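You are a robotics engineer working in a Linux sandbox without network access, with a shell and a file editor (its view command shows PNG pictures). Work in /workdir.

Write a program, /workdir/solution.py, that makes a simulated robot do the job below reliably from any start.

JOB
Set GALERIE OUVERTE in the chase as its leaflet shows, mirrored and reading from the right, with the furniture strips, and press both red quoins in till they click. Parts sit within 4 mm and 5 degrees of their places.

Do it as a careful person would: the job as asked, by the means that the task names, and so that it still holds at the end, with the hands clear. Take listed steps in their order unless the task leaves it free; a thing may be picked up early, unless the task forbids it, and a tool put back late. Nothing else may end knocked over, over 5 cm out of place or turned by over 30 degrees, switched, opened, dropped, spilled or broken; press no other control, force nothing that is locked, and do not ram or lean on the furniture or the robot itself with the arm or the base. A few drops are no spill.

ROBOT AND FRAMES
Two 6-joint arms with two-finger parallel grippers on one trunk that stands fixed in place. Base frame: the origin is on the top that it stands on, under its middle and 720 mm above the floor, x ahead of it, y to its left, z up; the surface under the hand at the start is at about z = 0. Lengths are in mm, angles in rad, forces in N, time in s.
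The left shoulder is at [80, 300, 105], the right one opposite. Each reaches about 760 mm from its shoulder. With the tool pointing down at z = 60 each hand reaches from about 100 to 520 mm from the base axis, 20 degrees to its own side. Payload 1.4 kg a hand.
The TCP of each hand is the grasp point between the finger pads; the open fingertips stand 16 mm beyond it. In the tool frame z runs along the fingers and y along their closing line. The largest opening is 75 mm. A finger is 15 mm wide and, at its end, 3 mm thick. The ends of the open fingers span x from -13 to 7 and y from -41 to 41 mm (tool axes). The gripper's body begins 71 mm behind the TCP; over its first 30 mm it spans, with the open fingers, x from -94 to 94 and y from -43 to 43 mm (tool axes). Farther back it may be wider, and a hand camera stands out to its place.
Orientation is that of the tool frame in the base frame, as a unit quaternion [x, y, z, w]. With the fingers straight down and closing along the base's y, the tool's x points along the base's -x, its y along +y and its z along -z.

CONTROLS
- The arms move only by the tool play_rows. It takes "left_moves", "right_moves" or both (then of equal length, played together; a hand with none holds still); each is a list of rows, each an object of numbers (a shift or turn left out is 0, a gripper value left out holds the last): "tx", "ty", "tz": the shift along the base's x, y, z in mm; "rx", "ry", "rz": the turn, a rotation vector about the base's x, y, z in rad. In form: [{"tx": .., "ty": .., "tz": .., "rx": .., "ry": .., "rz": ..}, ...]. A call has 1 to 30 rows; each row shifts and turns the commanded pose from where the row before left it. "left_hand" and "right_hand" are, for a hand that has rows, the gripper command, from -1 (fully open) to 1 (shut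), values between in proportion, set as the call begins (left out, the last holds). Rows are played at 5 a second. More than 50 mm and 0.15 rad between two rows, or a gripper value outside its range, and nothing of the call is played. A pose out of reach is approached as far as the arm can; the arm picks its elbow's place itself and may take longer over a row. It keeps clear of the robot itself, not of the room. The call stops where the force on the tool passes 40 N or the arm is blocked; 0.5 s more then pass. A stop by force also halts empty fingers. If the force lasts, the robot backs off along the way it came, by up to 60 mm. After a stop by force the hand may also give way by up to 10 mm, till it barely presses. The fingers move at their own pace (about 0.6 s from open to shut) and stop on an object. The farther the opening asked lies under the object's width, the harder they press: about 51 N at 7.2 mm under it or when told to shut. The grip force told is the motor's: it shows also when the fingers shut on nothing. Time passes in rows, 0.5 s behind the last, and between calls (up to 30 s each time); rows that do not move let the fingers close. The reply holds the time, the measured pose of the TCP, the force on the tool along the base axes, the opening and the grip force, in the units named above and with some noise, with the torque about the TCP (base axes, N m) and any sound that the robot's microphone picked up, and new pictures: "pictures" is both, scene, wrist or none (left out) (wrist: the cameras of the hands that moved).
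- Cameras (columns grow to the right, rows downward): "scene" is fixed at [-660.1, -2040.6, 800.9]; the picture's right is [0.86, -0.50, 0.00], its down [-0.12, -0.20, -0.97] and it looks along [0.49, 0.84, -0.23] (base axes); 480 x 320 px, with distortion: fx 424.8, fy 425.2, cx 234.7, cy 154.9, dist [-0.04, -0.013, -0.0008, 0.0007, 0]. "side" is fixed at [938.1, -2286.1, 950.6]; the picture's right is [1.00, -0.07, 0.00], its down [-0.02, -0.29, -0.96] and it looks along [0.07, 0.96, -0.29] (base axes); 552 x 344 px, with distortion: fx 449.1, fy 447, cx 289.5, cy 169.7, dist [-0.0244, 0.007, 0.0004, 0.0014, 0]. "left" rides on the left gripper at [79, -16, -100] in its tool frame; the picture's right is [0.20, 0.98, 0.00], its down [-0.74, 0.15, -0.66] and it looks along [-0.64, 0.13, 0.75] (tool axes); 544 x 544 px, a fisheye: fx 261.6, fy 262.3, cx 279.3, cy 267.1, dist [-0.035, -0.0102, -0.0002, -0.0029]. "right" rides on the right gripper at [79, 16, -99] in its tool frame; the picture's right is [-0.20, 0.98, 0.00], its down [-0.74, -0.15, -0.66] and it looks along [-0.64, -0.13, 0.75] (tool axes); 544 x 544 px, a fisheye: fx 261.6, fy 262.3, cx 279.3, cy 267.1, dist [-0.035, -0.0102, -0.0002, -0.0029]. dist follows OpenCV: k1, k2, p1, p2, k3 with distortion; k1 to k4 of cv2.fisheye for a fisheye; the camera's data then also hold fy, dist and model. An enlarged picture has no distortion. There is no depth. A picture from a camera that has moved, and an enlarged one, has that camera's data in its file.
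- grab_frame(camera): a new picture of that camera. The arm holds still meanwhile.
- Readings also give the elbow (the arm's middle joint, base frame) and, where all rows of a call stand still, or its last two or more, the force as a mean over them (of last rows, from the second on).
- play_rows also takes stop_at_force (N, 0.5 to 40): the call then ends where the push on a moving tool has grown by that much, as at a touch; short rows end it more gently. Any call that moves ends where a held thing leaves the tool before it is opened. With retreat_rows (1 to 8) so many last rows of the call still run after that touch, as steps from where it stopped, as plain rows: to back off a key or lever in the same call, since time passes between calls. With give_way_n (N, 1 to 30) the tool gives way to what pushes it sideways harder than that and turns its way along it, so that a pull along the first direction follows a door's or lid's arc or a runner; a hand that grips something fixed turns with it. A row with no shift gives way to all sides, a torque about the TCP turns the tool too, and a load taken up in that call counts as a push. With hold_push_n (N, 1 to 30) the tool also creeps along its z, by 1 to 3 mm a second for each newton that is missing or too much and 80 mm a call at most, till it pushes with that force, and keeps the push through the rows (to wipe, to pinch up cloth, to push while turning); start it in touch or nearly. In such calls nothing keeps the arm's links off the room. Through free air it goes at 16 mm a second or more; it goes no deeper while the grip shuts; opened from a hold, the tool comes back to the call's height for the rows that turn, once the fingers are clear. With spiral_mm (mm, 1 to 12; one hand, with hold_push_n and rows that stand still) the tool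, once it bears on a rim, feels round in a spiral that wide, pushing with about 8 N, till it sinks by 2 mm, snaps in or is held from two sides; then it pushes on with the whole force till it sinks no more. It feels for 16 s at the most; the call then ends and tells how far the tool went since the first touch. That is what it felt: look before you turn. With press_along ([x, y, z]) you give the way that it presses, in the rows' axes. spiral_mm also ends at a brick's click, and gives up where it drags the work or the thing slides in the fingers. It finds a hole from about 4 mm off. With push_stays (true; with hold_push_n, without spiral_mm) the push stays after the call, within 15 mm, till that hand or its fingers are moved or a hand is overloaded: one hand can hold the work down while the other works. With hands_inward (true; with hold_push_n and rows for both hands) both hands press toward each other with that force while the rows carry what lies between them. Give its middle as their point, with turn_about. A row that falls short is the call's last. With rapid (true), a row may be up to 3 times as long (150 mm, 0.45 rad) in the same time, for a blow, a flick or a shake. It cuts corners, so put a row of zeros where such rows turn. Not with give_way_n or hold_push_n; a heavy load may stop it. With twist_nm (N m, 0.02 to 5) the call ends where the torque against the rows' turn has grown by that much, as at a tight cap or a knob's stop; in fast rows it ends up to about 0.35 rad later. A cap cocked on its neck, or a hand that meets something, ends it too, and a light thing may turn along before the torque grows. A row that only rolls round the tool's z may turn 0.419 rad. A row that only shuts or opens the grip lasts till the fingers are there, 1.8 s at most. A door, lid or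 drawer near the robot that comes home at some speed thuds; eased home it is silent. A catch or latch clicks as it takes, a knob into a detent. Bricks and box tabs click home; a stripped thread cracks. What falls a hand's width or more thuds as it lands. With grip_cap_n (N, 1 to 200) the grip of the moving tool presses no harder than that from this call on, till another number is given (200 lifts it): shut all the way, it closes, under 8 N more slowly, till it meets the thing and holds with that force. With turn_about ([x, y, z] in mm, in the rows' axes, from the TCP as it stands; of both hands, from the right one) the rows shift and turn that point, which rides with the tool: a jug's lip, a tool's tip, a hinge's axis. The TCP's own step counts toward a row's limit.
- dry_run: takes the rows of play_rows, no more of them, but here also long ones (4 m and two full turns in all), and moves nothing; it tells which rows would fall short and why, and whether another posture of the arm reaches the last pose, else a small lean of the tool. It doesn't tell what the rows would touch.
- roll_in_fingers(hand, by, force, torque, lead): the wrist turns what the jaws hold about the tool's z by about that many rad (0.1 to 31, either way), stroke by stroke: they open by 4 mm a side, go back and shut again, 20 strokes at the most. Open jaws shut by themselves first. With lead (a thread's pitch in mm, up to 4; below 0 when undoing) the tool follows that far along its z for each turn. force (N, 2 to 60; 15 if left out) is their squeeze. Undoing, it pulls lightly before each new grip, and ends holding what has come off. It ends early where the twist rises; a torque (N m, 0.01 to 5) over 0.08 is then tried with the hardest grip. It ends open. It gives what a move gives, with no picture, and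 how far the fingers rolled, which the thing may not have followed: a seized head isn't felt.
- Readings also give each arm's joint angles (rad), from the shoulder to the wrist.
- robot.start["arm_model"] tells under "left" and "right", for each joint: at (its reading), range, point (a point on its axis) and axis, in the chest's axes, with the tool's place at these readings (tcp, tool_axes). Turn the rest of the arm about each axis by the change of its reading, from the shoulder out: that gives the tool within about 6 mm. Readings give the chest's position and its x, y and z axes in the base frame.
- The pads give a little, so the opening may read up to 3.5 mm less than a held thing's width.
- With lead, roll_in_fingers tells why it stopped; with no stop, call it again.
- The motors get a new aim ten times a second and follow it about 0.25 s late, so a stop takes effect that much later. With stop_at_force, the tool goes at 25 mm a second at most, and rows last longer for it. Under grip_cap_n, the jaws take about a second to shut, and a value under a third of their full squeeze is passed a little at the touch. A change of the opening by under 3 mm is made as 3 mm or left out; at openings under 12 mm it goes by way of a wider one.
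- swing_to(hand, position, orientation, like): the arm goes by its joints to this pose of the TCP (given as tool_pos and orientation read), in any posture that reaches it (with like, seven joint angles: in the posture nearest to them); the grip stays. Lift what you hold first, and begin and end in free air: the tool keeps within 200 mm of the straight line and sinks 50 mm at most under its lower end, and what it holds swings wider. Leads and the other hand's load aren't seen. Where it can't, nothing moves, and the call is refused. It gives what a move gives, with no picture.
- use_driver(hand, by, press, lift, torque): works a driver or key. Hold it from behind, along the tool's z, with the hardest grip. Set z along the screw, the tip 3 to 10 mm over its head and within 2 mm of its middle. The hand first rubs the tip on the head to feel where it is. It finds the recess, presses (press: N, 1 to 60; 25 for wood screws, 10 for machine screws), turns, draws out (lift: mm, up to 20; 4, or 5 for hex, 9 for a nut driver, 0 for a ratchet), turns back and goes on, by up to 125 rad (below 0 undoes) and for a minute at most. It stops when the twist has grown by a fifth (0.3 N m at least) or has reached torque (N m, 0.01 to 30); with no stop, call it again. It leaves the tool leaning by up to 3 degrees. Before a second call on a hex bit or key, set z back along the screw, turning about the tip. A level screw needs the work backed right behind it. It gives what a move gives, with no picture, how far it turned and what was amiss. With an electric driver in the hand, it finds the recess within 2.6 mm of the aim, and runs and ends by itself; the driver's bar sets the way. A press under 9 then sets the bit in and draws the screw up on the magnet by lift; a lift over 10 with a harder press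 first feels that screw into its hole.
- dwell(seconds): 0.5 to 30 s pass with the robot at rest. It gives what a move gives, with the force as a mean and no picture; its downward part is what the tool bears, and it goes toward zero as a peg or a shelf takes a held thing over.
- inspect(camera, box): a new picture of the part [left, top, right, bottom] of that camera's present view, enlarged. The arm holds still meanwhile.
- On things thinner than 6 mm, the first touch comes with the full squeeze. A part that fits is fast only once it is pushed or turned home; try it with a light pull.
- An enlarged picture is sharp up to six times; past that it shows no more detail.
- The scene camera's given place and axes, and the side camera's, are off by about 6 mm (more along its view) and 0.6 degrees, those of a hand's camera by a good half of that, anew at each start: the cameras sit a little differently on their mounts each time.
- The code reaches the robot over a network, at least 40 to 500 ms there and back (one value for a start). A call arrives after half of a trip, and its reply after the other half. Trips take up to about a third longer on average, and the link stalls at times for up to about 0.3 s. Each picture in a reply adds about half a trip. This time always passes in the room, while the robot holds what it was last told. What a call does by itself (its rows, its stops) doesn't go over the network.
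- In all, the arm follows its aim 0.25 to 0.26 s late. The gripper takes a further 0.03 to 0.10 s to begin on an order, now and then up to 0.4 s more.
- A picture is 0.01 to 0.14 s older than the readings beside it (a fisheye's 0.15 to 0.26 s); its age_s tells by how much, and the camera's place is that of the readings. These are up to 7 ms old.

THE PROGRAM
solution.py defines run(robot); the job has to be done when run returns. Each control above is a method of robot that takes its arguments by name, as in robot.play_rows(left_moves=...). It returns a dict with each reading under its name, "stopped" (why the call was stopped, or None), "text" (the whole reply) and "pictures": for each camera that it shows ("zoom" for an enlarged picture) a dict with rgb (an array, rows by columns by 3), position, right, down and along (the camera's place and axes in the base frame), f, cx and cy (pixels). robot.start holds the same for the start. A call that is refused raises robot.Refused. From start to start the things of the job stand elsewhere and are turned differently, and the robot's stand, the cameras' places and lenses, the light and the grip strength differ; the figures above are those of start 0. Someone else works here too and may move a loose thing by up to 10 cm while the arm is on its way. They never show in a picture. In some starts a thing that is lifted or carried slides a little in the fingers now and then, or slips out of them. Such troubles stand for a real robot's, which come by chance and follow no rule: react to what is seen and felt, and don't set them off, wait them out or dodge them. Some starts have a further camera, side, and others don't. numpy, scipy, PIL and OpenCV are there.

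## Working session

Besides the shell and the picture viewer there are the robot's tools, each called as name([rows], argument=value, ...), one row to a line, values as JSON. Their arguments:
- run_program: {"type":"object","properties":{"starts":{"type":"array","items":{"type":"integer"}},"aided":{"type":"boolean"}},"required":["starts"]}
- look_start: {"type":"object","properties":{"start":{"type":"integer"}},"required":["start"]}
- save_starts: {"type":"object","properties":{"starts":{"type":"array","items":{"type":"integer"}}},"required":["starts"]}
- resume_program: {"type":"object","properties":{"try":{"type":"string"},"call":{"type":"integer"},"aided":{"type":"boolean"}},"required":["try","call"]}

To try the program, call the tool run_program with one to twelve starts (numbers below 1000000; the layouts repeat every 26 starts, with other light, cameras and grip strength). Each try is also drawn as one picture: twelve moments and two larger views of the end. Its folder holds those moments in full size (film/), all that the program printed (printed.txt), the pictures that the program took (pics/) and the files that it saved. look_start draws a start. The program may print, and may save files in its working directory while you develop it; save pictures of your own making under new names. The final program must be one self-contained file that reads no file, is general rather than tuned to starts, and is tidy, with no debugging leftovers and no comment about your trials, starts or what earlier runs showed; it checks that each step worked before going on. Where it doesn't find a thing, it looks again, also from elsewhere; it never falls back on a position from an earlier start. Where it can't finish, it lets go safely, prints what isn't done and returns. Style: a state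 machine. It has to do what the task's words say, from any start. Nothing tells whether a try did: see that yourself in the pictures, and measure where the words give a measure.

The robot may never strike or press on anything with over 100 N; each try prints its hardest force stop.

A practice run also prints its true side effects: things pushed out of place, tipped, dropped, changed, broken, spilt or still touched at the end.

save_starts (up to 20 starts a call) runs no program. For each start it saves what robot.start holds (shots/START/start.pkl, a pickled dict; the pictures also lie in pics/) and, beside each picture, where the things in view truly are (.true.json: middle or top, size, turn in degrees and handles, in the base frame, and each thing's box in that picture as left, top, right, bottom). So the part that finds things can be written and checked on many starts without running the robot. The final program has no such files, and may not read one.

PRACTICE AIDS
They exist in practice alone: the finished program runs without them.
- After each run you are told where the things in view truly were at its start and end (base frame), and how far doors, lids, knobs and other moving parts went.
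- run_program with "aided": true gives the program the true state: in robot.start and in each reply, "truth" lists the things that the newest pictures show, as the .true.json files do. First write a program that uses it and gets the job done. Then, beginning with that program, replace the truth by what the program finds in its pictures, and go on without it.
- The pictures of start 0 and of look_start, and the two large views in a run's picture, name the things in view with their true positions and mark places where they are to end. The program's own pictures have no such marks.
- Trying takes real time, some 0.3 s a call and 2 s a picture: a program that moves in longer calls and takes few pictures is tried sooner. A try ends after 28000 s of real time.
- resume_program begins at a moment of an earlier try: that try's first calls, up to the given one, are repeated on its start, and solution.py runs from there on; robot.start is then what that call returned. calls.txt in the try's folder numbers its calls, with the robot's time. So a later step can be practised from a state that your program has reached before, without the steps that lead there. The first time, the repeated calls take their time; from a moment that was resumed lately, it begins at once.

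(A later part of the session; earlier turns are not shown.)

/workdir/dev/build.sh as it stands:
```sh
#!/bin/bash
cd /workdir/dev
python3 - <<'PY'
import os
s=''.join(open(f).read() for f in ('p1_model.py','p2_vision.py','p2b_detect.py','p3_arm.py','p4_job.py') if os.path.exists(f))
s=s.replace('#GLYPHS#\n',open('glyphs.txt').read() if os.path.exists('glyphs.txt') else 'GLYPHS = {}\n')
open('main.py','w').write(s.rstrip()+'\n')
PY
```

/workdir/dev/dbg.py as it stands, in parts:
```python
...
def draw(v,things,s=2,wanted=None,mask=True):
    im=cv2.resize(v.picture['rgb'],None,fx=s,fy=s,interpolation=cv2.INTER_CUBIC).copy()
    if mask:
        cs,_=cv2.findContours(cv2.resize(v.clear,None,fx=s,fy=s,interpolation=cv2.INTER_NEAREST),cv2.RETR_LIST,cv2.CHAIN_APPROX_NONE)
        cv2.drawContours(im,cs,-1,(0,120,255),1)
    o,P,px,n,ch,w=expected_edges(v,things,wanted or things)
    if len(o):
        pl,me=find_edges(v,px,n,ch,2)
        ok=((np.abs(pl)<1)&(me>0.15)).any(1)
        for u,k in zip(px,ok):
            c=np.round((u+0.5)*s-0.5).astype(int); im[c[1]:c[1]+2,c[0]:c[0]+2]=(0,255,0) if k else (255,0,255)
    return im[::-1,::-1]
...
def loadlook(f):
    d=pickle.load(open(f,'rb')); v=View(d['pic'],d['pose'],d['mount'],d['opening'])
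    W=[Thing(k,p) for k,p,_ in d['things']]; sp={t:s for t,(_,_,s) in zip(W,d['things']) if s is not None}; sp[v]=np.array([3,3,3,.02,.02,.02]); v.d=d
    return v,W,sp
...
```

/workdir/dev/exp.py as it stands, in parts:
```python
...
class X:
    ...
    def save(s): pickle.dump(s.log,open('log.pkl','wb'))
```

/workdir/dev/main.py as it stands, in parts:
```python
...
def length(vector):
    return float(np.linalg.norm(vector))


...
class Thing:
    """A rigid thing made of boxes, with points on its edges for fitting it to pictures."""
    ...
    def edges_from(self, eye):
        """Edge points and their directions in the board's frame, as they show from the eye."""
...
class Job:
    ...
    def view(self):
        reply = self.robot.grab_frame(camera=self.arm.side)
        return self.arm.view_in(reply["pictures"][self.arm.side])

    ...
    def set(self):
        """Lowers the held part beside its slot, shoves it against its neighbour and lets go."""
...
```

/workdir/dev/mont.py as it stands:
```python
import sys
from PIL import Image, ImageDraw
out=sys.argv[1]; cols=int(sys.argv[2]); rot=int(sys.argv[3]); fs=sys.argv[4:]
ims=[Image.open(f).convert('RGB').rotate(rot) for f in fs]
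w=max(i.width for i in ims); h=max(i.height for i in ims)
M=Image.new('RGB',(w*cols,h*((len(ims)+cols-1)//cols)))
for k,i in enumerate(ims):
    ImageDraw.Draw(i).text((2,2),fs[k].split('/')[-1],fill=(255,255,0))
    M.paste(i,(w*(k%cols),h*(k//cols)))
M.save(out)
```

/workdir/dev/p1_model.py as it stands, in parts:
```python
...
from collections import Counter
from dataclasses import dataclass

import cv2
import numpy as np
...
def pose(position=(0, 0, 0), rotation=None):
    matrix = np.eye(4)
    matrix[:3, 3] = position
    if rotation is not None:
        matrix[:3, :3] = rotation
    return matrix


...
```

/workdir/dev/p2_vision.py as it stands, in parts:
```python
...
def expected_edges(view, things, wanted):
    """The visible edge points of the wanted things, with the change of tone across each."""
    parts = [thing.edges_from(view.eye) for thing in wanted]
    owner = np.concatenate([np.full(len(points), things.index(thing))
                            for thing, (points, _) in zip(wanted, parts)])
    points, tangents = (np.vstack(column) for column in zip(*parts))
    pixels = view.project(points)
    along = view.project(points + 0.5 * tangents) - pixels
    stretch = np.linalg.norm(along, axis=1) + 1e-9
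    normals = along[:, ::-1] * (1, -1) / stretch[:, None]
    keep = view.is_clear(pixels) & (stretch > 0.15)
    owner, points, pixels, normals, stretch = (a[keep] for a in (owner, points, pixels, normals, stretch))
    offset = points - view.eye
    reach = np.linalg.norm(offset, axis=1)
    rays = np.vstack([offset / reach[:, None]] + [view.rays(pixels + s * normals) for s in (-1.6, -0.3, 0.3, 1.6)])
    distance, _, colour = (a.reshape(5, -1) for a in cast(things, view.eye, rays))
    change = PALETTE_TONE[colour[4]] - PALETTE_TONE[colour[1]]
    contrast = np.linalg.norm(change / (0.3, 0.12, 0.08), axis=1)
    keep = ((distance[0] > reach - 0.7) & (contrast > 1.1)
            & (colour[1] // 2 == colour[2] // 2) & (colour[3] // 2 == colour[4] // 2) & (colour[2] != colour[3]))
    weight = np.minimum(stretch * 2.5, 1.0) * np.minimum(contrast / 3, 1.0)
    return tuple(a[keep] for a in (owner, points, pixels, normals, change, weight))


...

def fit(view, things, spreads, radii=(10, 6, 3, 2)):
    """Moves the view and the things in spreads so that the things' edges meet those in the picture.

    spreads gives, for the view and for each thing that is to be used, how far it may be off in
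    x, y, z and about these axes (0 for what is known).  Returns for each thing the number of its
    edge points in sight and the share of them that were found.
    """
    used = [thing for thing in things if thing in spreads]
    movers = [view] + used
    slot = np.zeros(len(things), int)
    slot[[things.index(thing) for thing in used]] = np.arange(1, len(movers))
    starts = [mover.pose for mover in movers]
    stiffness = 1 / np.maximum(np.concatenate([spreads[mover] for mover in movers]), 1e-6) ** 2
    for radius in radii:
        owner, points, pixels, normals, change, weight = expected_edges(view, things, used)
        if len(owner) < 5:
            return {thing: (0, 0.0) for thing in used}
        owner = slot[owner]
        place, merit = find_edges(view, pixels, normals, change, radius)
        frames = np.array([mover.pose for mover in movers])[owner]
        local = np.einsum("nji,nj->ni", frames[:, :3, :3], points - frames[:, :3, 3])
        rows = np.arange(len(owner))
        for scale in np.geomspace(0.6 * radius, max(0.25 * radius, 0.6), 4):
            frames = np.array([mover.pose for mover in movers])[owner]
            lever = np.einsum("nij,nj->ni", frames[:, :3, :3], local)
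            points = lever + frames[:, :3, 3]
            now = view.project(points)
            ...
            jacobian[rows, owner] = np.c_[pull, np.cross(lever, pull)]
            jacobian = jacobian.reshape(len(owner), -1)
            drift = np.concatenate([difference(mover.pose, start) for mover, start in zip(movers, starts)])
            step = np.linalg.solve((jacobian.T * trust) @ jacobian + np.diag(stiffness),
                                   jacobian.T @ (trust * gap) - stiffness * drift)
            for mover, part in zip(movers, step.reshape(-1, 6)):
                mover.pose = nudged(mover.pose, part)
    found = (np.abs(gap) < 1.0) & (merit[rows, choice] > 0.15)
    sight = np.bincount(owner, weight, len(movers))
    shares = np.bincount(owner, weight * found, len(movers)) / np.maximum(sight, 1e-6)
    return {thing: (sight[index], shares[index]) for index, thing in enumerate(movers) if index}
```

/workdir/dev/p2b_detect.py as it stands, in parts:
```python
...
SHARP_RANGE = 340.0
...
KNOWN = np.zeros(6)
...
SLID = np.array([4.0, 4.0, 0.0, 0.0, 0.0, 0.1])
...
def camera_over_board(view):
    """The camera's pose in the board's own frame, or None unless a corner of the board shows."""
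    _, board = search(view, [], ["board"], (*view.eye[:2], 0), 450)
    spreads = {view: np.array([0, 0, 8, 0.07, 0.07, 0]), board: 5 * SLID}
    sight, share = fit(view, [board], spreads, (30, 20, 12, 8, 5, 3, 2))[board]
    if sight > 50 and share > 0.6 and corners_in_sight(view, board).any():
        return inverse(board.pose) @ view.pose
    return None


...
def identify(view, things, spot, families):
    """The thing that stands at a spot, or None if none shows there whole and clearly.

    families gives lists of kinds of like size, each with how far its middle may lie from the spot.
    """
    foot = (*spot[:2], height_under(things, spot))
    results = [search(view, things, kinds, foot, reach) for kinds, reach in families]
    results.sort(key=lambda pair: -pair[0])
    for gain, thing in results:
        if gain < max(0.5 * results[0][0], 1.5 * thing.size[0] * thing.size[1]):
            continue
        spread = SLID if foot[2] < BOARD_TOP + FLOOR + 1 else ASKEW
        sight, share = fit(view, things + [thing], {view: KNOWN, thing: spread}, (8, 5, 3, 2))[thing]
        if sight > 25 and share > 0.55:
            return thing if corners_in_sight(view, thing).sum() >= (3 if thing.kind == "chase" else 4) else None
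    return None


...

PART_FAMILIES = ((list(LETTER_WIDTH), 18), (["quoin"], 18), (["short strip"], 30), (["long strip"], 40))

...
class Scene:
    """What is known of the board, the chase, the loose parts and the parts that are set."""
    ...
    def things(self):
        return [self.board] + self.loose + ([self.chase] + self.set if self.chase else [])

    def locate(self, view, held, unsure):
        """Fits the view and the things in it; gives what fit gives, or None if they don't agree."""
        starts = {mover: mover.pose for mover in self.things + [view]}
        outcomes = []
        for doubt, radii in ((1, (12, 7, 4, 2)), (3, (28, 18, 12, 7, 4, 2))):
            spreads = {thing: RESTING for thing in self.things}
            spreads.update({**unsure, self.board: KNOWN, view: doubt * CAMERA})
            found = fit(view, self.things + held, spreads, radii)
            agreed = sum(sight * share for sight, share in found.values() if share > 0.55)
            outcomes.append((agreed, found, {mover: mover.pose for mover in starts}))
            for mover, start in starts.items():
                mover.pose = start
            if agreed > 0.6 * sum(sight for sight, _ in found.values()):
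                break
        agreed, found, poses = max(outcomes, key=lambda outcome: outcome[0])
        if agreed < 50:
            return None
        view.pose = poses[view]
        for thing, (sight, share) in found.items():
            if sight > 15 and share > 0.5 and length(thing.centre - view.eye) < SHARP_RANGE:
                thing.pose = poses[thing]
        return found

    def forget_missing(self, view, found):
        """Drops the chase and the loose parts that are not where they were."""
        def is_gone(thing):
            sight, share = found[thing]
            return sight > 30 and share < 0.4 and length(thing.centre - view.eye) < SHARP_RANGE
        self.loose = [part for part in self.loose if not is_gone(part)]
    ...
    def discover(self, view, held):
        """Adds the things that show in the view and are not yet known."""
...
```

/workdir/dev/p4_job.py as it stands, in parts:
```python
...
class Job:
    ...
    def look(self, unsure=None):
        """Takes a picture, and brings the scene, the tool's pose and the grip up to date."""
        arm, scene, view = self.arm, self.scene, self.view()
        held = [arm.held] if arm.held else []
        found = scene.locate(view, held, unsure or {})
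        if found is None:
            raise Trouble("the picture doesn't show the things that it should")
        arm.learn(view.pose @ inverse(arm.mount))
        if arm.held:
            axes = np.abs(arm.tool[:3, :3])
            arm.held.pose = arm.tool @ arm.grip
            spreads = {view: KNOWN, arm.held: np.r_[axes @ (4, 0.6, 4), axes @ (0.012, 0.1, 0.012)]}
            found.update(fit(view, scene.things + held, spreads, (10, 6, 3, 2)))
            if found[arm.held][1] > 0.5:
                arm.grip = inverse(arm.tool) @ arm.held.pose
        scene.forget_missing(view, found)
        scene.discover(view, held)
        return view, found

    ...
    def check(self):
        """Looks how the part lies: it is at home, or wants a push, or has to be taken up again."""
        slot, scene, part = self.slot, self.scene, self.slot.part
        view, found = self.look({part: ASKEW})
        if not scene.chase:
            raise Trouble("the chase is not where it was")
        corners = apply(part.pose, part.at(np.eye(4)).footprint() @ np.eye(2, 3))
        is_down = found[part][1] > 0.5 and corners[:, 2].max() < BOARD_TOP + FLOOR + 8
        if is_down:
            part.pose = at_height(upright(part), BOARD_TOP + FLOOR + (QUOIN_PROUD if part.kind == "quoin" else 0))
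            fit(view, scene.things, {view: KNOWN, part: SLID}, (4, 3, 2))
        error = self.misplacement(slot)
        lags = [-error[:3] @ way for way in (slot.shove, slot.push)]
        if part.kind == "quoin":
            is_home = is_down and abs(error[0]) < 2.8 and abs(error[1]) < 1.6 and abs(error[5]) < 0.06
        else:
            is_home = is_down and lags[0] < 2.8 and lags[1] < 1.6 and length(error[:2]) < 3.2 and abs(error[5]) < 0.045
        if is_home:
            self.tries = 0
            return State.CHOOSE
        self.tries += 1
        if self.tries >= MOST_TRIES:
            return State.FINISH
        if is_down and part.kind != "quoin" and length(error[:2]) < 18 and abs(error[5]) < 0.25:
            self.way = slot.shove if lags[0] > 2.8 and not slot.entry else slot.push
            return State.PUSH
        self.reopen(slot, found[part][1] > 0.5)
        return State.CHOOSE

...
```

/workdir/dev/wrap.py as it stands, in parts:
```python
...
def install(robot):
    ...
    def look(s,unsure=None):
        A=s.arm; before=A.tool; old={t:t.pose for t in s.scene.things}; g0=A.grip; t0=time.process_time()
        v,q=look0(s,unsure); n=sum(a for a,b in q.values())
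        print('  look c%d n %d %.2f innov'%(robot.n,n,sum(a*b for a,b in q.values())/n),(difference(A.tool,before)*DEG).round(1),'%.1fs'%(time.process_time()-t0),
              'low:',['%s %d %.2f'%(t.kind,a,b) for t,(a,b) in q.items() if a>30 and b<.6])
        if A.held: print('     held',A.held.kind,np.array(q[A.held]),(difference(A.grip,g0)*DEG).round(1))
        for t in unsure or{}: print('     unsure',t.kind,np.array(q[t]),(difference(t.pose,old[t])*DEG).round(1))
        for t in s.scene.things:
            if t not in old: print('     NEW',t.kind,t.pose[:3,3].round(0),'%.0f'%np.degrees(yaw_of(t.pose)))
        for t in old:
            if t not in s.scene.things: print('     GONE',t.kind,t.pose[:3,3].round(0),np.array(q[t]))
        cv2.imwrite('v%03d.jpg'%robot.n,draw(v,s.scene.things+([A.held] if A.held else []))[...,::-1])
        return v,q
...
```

View /tmp/m.png

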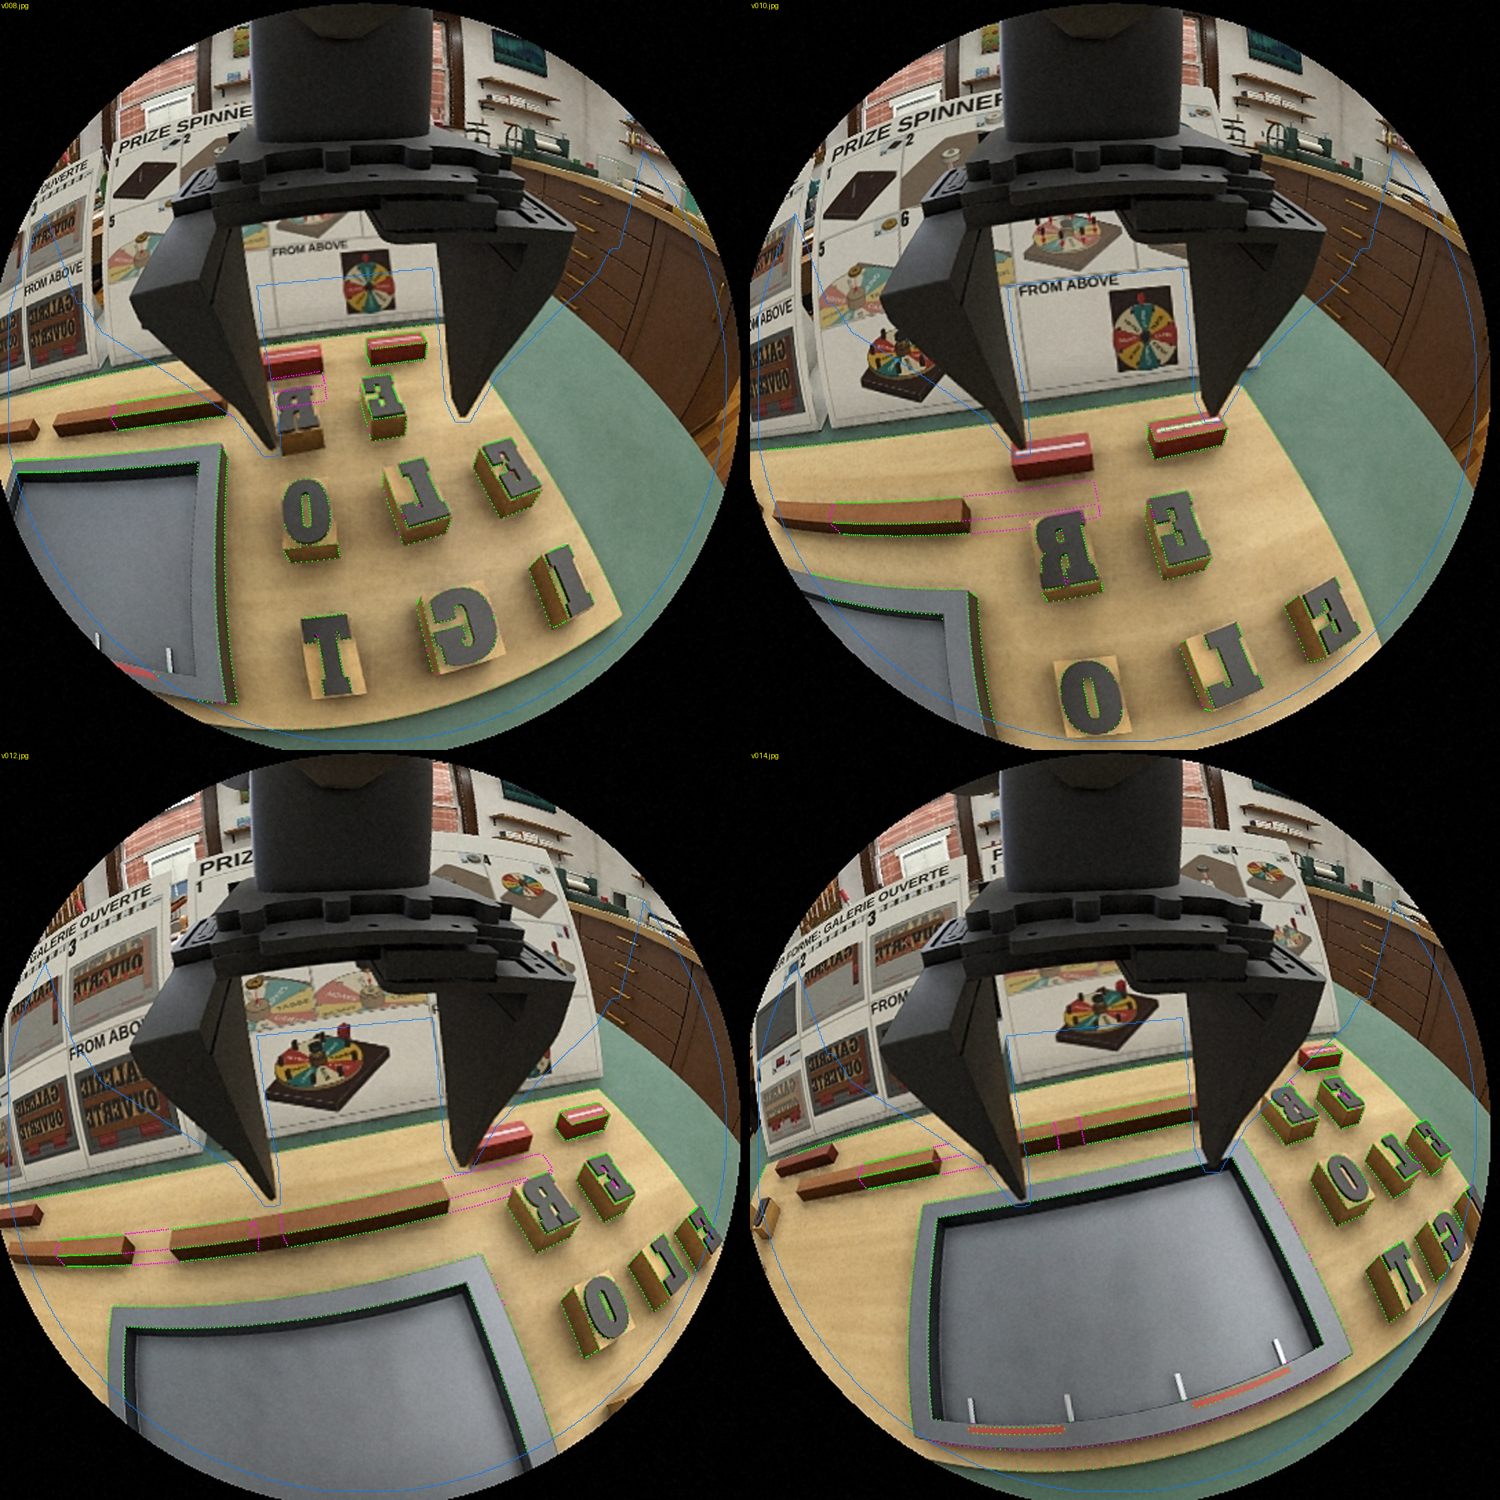

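```bash
cd /workdir/dev && python3 - <<'EOF'
s=open('p2_vision.py').read()
s=s.replace('''    """The visible edge points of the wanted things, with the change of tone across each."""
    parts = [thing.edges_from(view.eye) for thing in wanted]
    owner = np.concatenate([np.full(len(points), things.index(thing))
                            for thing, (points, _) in zip(wanted, parts)])
    points, tangents = (np.vstack(column) for column in zip(*parts))
''','''    """The visible edge points of the wanted things, with the change of tone across each."""
    owner = np.concatenate([np.full(len(thing.points), index) for index, thing in enumerate(wanted)])
    lengthwise = np.concatenate([np.abs(thing.tangents[:, 1]) > 0.7 for thing in wanted])
    points, tangents = (np.vstack(column) for column in zip(*(thing.edges_from(view.eye) for thing in wanted)))
''')
s=s.replace('''    owner, points, pixels, normals, stretch = (a[keep] for a in (owner, points, pixels, normals, stretch))
''','''    owner, lengthwise, points, pixels, normals, stretch = (
        a[keep] for a in (owner, lengthwise, points, pixels, normals, stretch))
''')
s=s.replace("for a in (owner, points, pixels, normals, change, weight))","for a in (owner, lengthwise, points, pixels, normals, change, weight))")
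s=s.replace('''    slot = np.zeros(len(things), int)
    slot[[things.index(thing) for thing in used]] = np.arange(1, len(movers))
''','')
s=s.replace("owner, points, pixels, normals, change, weight = expected_edges(view, things, used)","owner, lengthwise, points, pixels, normals, change, weight = expected_edges(view, things, used)")
s=s.replace("        owner = slot[owner]\n","        owner = owner + 1\n")
s=s.replace('''    sight = np.bincount(owner, weight, len(movers))
    shares = np.bincount(owner, weight * found, len(movers)) / np.maximum(sight, 1e-6)
    return {thing: (sight[index], shares[index]) for index, thing in enumerate(movers) if index}
''','''    sight, hits = (np.bincount(2 * owner + lengthwise, amount, 2 * len(movers)).reshape(-1, 2)
                   for amount in (weight, weight * found))
    usual = hits.sum(axis=1, keepdims=True) / np.maximum(sight.sum(axis=1, keepdims=True), 1e-6)
    shares = ((hits + 4 * usual) / (sight + 4)).min(axis=1)
    return {thing: (sight[index].sum(), shares[index]) for index, thing in enumerate(movers) if index}
''')
s=s.replace('''edge points in sight and the share of them that were found.''','''edge points in sight and the share of them that were found, lengthwise or crosswise,
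    whichever is less.''')
open('p2_vision.py','w').write(s)
s=open('dbg.py').read()
s=s.replace("o,P,px,n,ch,w=expected_edges","o,_,P,px,n,ch,w=expected_edges")
open('dbg.py','w').write(s)
s=open('p2b_detect.py').read()
s=s.replace('(["short strip"], 30), (["long strip"], 40))','(["short strip"], 50), (["long strip"], 80))')
open('p2b_detect.py','w').write(s)
EOF
./build.sh
cat > t_share.py <<'EOF'
from dbg import *
import glob,collections
R=collections.defaultdict(list)
for f in sorted(glob.glob(sys.argv[1]+'/l*.pkl'))[14:]:
    v,W,sp=loadlook(f); d=v.d
    if not W: continue
    sc=Scene(W[0]); sc.chase=[t for t in W if t.kind=='chase'][0]; i=W.index(sc.chase); sc.loose=W[1:i]; sc.set=W[i+1:]
    held=[Thing(*d['held'])] if d['held'] else []
    q=sc.locate(v,held,{t:SLID for t in sc.set[-1:]})
    for t,(a,b) in q.items():
        if a>30 and length(t.centre-v.eye)<SHARP_RANGE:
            R[(t.kind if not t.is_letter else 'letter',t in sc.set)].append((b,a,f[-7:-4]))
for k,r in R.items():
    r.sort(); print(k,len(r),np.percentile([x[0] for x in r],[1,5,25,50]),[('%.2f %d %s'%x) for x in r[:6]])
EOF
time python3 t_share.py ../runs/016_start0
```

```text
('board', False) 77 [0.4 0.9 1.  1. ] ['0.21 180 353', '0.46 152 345', '0.89 219 571', '0.89 216 582', '0.90 223 600', '0.91 231 592']
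('quoin', False) 27 [0.61 0.73 0.96 1.  ] ['0.59 32 125', '0.69 32 118', '0.82 37 251', '0.87 92 032', '0.88 126 134', '0.94 127 157']
('letter', False) 131 [0.6  0.69 0.87 0.93] ['0.56 69 075', '0.59 77 134', '0.61 44 179', '0.62 71 134', '0.66 63 088', '0.66 55 039']
('long strip', False) 64 [0.84 0.91 0.97 1.  ] ['0.83 206 522', '0.84 238 251', '0.88 217 536', '0.91 210 112', '0.91 225 392', '0.91 177 081']
('chase', False) 79 [0.53 0.73 0.87 0.93] ['0.51 345 603', '0.54 298 329', '0.56 298 528', '0.73 309 460', '0.74 57 564', '0.74 359 536']
('short strip', False) 2 [0.92 0.92 0.93 0.95] ['0.92 145 052', '0.98 147 039']
('short strip', True) 45 [0.56 0.62 0.81 0.88] ['0.55 62 592', '0.56 80 251', '0.61 53 199', '0.64 127 366', '0.64 54 600', '0.66 71 536']
('letter', True) 402 [0.39 0.55 0.8  0.91] ['0.14 51 345', '0.30 40 536', '0.35 53 528', '0.39 50 454', '0.39 48 536', '0.40 64 454']
('long strip', True) 47 [0.16 0.2  0.57 0.69] ['0.16 57 528', '0.17 65 536', '0.20 196 553', '0.22 147 329', '0.39 187 345', '0.42 84 336']
('quoin', True) 7 [0.63 0.64 0.7  0.77] ['0.62 100 592', '0.69 85 582', '0.71 86 600', '0.77 99 600', '0.79 82 615', '0.80 82 603']
real	0m18.839s
user	0m36.921s
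sys	0m0.170s
```

```bash
cd /workdir/runs/016_start0 && python3 /workdir/dev/mont.py /tmp/m.png 2 0 v345.jpg v353.jpg v528.jpg v553.jpg && python3 -c "
from PIL import Image
i=Image.open('/tmp/m.png'); i.resize((1700,1700)).save('/tmp/m.png')"; grep -A3 -E "look c(329|336|345|353|528|536|553) " printed.txt
```

```text
  look c329 n 1066 0.83 innov [ 1.8 -1.6  0.1  0.1 -0.1 -0. ] 0.2s low: []
     unsure U [95.63  0.88] [-0.6 -0.7  0.6 -0.2  1.   0.6]
   off slot [-8.1  0.1 -0.   0.   0.  -0. ]
== PUSH c329 t480 ('U', 10)
--
  look c336 n 1045 0.91 innov [ 1.7 -0.7  0.1  0.  -0.1  0.1] 0.2s low: []
     unsure U [87.    0.95] [-0.1 -0.2  0.   0.4  1.1  0.5]
   off slot [ 0.2  0.  -0.   0.   0.   0.1]
== CHOOSE c336 t489 
--
  look c345 n 1424 0.77 innov [ 1.   1.  -0.2  0.2  0.   0.1] 2.3s low: ['board 151 0.54', 'G 39 0.46', 'A 49 0.49', 'E 55 0.55']
     held V [89.    0.81] [ 2.4 -0.1  0.8 -0.1  0.4 -0.1]
    creep  c347(2) l err [-0.8  0.6 -1.4  0.2 -0.   0.1] aim-rd [-0.9 -0.3 -1.4] F [ 1.4 -0.3  1.6] w 41.4
== CHOOSE c349 t515 
--
  look c353 n 1464 0.80 innov [ 0.9  1.3 -0.3  0.1 -0.4  0.1] 0.3s low: ['board 180 0.38']
     unsure V [118.     0.92] [-0.1  0.4 -0.   0.   0.  -0.5]
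    creep  c355(2) r err [ 1.1 -0.1 -0.3 -0.  -0.  -0.1] aim-rd [-2.2  1.  -4.3] F [ 0.6 -0.1  1.1] w 63.5
== SET c356 t526 ('V', 11)
--
  look c528 n 1378 0.78 innov [ 1.3  1.2 -0.5  0.2  0.1  0. ] 0.3s low: ['E 63 0.59', 'long strip 58 0.21']
     held long strip [118.84   0.97] [-0.9  0.2  1.5 -0.   0.   0. ]
    creep  c530(2) l err [-1.2  1.1 -0.1 -0.   0.1  0. ] aim-rd [ 0.5 -0.4 -4.3] F [-1.  -0.3  0.1] w 16.0
== CHOOSE c532 t774 
--
  look c536 n 1697 0.77 innov [ 0.5  1.4  0.7  0.2 -0.2 -0. ] 0.3s low: ['R 51 0.53', 'long strip 65 0.25', 'O 40 0.51', 'U 48 0.60']
     unsure long strip [217.81   0.88] [ 0.   0.5  0.   0.   0.  -0.2]
    creep  c539(3) r err [-0.1 -0.4  1.2 -0.1 -0.2  0.1] aim-rd [-0.   4.1 -4.2] F [-1.4 -2.6 -0.2] w 39.1
== SET c540 t785 ('long strip', 16)
--
  look c553 n 1492 0.91 innov [ 1.9 -1.2  0.1  0.1 -0.   0. ] 1.9s low: []
     unsure long strip [189.22   0.79] [ 0.1 -0.1 -0.7  1.6 13.1 -0.2]
   off slot [-5.1  0.8  0.   0.  -0.  -0.7]
== PUSH c553 t802 ('long strip', 16)
```

View /tmp/m.png

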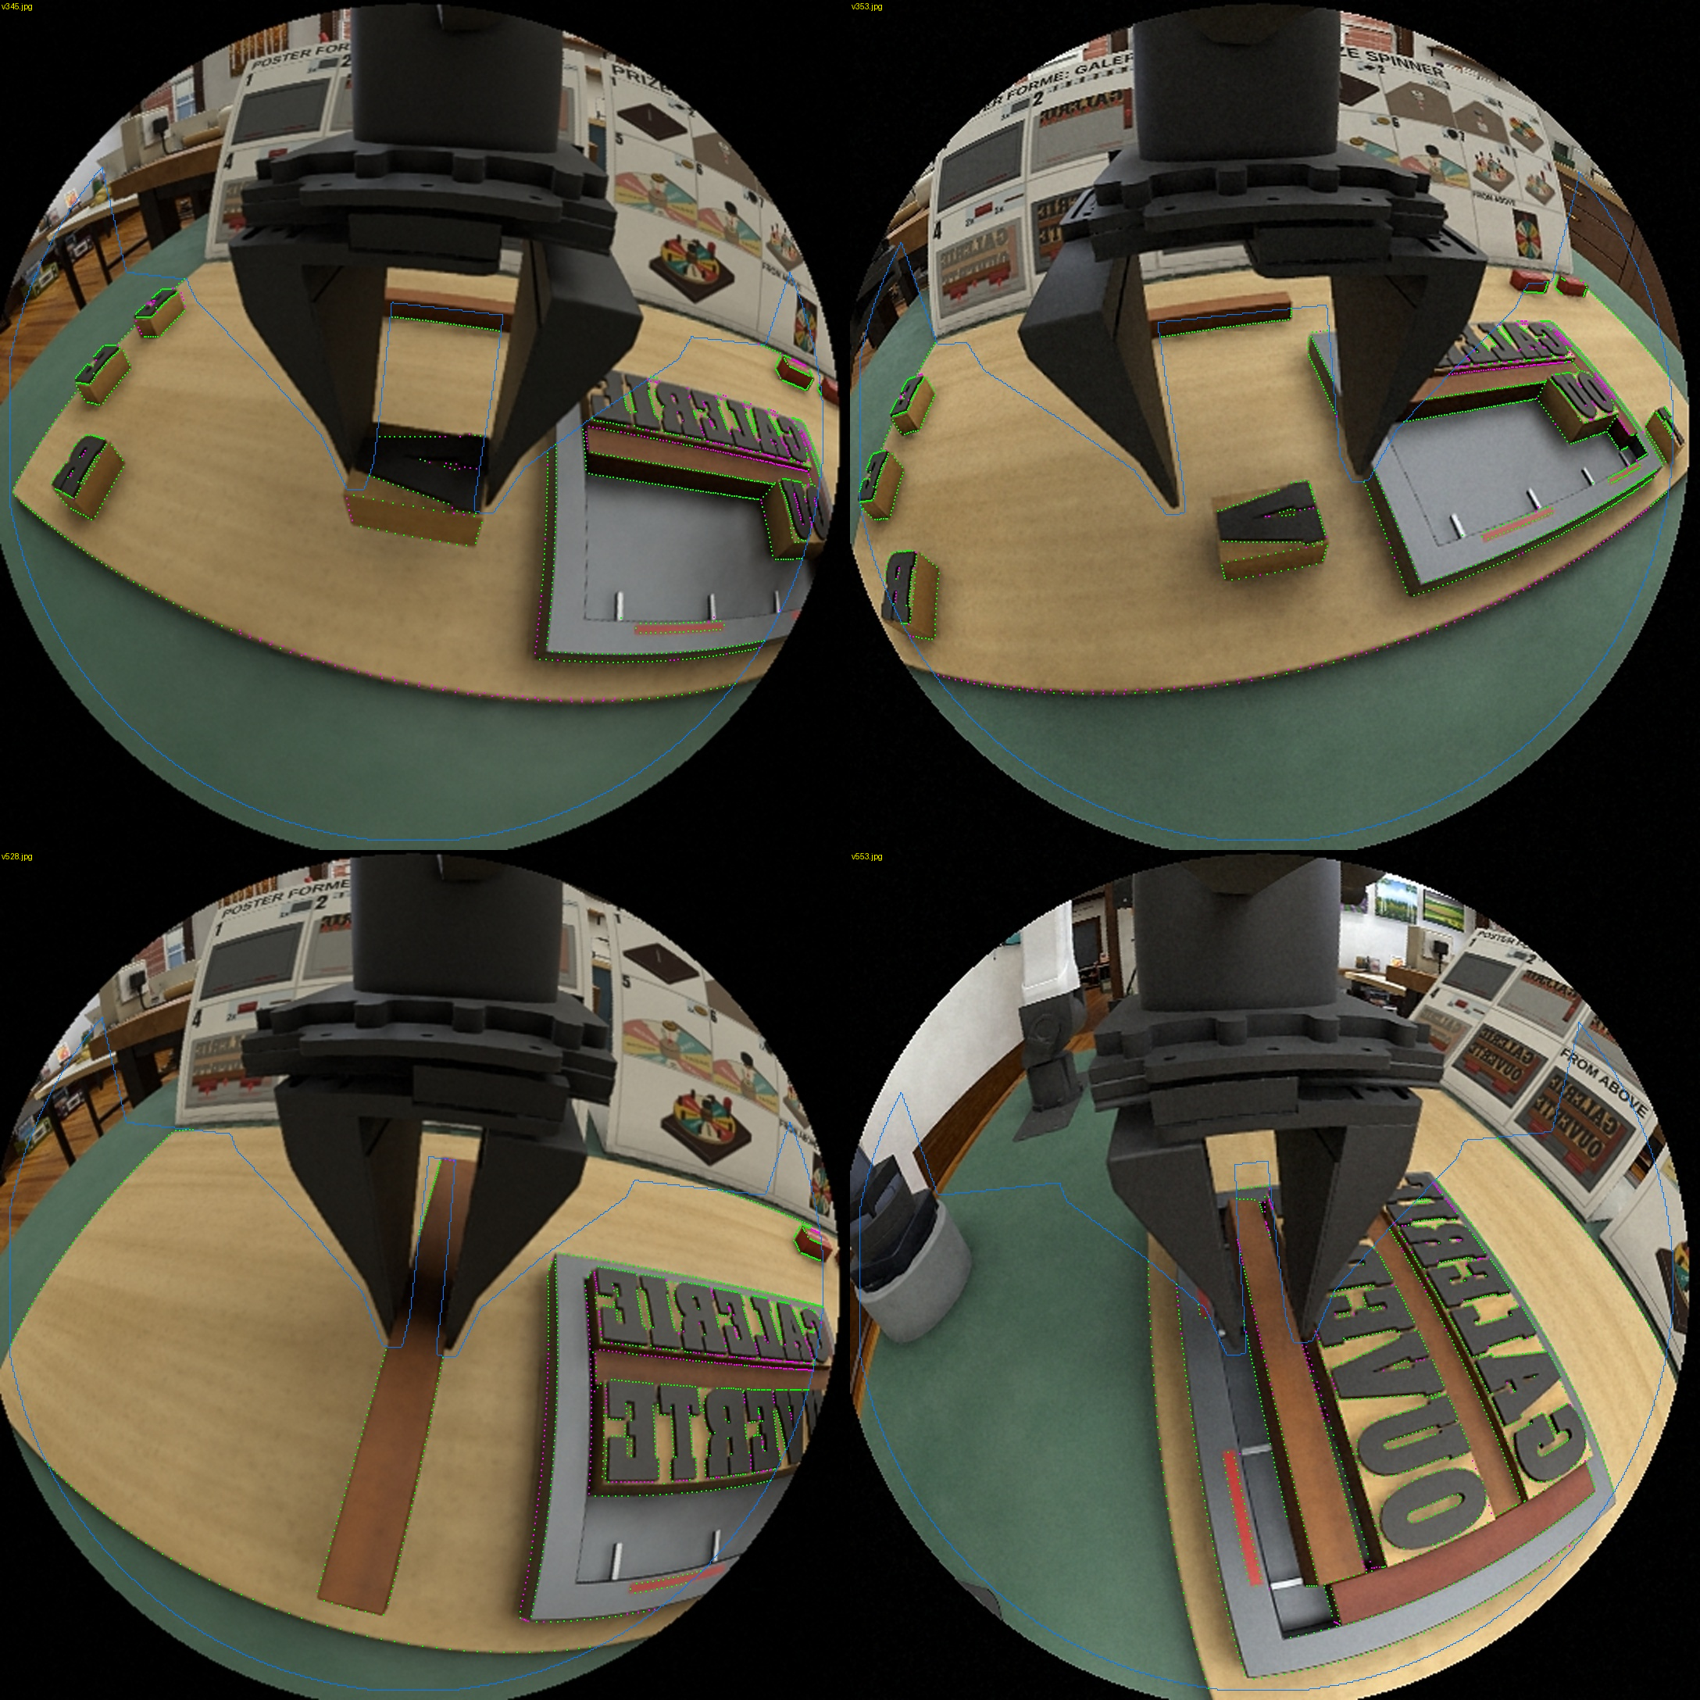

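```bash
cd /workdir/dev && python3 - <<'EOF'
s=open('p2_vision.py').read()
s=s.replace('''def fit(view, things''','''class Found(NamedTuple):
    """How many of a thing's edge points are in sight, and the share of them that the picture shows:
    of all, and of the lengthwise or the crosswise ones, whichever is less."""
    sight: float = 0.0
    share: float = 0.0
    both_ways: float = 0.0


def fit(view, things''')
s=s.replace('''(0 for what is known).  Returns for each thing the number of its
    edge points in sight and the share of them that were found, lengthwise or crosswise,
    whichever is less.
''','''(0 for what is known).  Gives what was found of each thing.
''')
s=s.replace("return {thing: (0, 0.0) for thing in used}","return {thing: Found() for thing in used}")
s=s.replace('''    usual = hits.sum(axis=1, keepdims=True) / np.maximum(sight.sum(axis=1, keepdims=True), 1e-6)
    shares = ((hits + 4 * usual) / (sight + 4)).min(axis=1)
    return {thing: (sight[index].sum(), shares[index]) for index, thing in enumerate(movers) if index}
''','''    shares = hits.sum(axis=1) / np.maximum(sight.sum(axis=1), 1e-6)
    both_ways = ((hits + 4 * shares[:, None]) / (sight + 4)).min(axis=1)
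    return dict(zip(used, map(Found, sight.sum(axis=1)[1:], shares[1:], both_ways[1:])))
''')
open('p2_vision.py','w').write(s)
s=open('p1_model.py').read()
s=s.replace("from dataclasses import dataclass\n","from dataclasses import dataclass\nfrom typing import NamedTuple\n")
open('p1_model.py','w').write(s)
s=open('p2b_detect.py').read()
s=s.replace('''    sight, share = fit(view, [board], spreads, (30, 20, 12, 8, 5, 3, 2))[board]
    if sight > 50 and share > 0.6 and''','''    found = fit(view, [board], spreads, (30, 20, 12, 8, 5, 3, 2))[board]
    if found.sight > 50 and found.share > 0.6 and''')
s=s.replace('''        sight, share = fit(view, things + [thing], {view: KNOWN, thing: spread}, (8, 5, 3, 2))[thing]
        if sight > 25 and share > 0.55:''','''        found = fit(view, things + [thing], {view: KNOWN, thing: spread}, (8, 5, 3, 2))[thing]
        if found.sight > 25 and found.both_ways > 0.55:''')
s=s.replace("for sight, share in found.values() if share > 0.55)","for sight, share, _ in found.values() if share > 0.55)")
s=s.replace("sum(sight for sight, _ in found.values())","sum(each.sight for each in found.values())")
s=s.replace("for thing, (sight, share) in found.items():","for thing, (sight, share, _) in found.items():")
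s=s.replace('''            sight, share = found[thing]
            return sight > 30 and share < 0.4 and length(thing.centre - view.eye) < SHARP_RANGE''','''            is_near = length(thing.centre - view.eye) < SHARP_RANGE
            return is_near and found[thing].sight > 30 and found[thing].both_ways < 0.35''')
open('p2b_detect.py','w').write(s)
s=open('p4_job.py').read()
s=s.replace("found[arm.held][1]","found[arm.held].share").replace("found[part][1]","found[part].share")
open('p4_job.py','w').write(s)
s=open('wrap.py').read()
s=s.replace("for a,b in q.values()","for a,b,_ in q.values()").replace("for t,(a,b) in q.items()","for t,(a,b,_) in q.items()")
open('wrap.py','w').write(s)
EOF
./build.sh
cat > t_survey.py <<'EOF'
from dbg import *
import glob,time
sc=None
for f in sorted(glob.glob(sys.argv[1]+'/l*.pkl'))[:int(sys.argv[2])]:
    v,W,sp=loadlook(f)
    if not W: continue
    sc=sc or Scene(W[0]); old=list(sc.things); t0=time.time()
    q=sc.locate(v,[],{}); sc.forget_missing(v,q); sc.discover(v,[])
    print(f[-7:-4],'%.1fs'%(time.time()-t0),'NEW',[(t.kind,*t.pose[:2,3].round().tolist()) for t in sc.things if t not in old],'GONE',[(t.kind,*t.pose[:2,3].round().tolist()) for t in old if t not in sc.things],len(sc.things))
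EOF
python3 t_survey.py ../runs/016_start0 18
```

```text
008 19.7s NEW [('quoin', 462.0, -378.0), ('E', 311.0, -407.0), ('O', 311.0, -286.0), ('I', 231.0, -408.0), ('E', 392.0, -347.0), ('G', 231.0, -347.0), ('L', 311.0, -347.0), ('T', 231.0, -286.0), ('chase', 291.0, -116.0)] GONE [] 10
010 5.3s NEW [] GONE [] 10
012 7.5s NEW [('long strip', 426.0, -136.0), ('R', 391.0, -287.0)] GONE [] 12
014 2.2s NEW [('long strip', 425.0, 94.0)] GONE [] 13
017 8.7s NEW [('E', 309.0, 313.0), ('V', 230.0, 313.0), ('A', 309.0, 248.0), ('R', 229.0, 248.0)] GONE [] 17
019 4.4s NEW [('E', 389.0, 313.0), ('U', 389.0, 248.0)] GONE [] 19
021 1.6s NEW [] GONE [] 19
023 0.2s NEW [] GONE [] 19
026 1.6s NEW [('quoin', 462.0, -287.0)] GONE [] 20
028 0.2s NEW [] GONE [] 20
030 0.2s NEW [] GONE [] 20
032 0.2s NEW [] GONE [] 20
035 1.6s NEW [] GONE [] 20
037 1.6s NEW [('short strip', 474.0, 212.0)] GONE [] 21
039 0.1s NEW [] GONE [] 21
```

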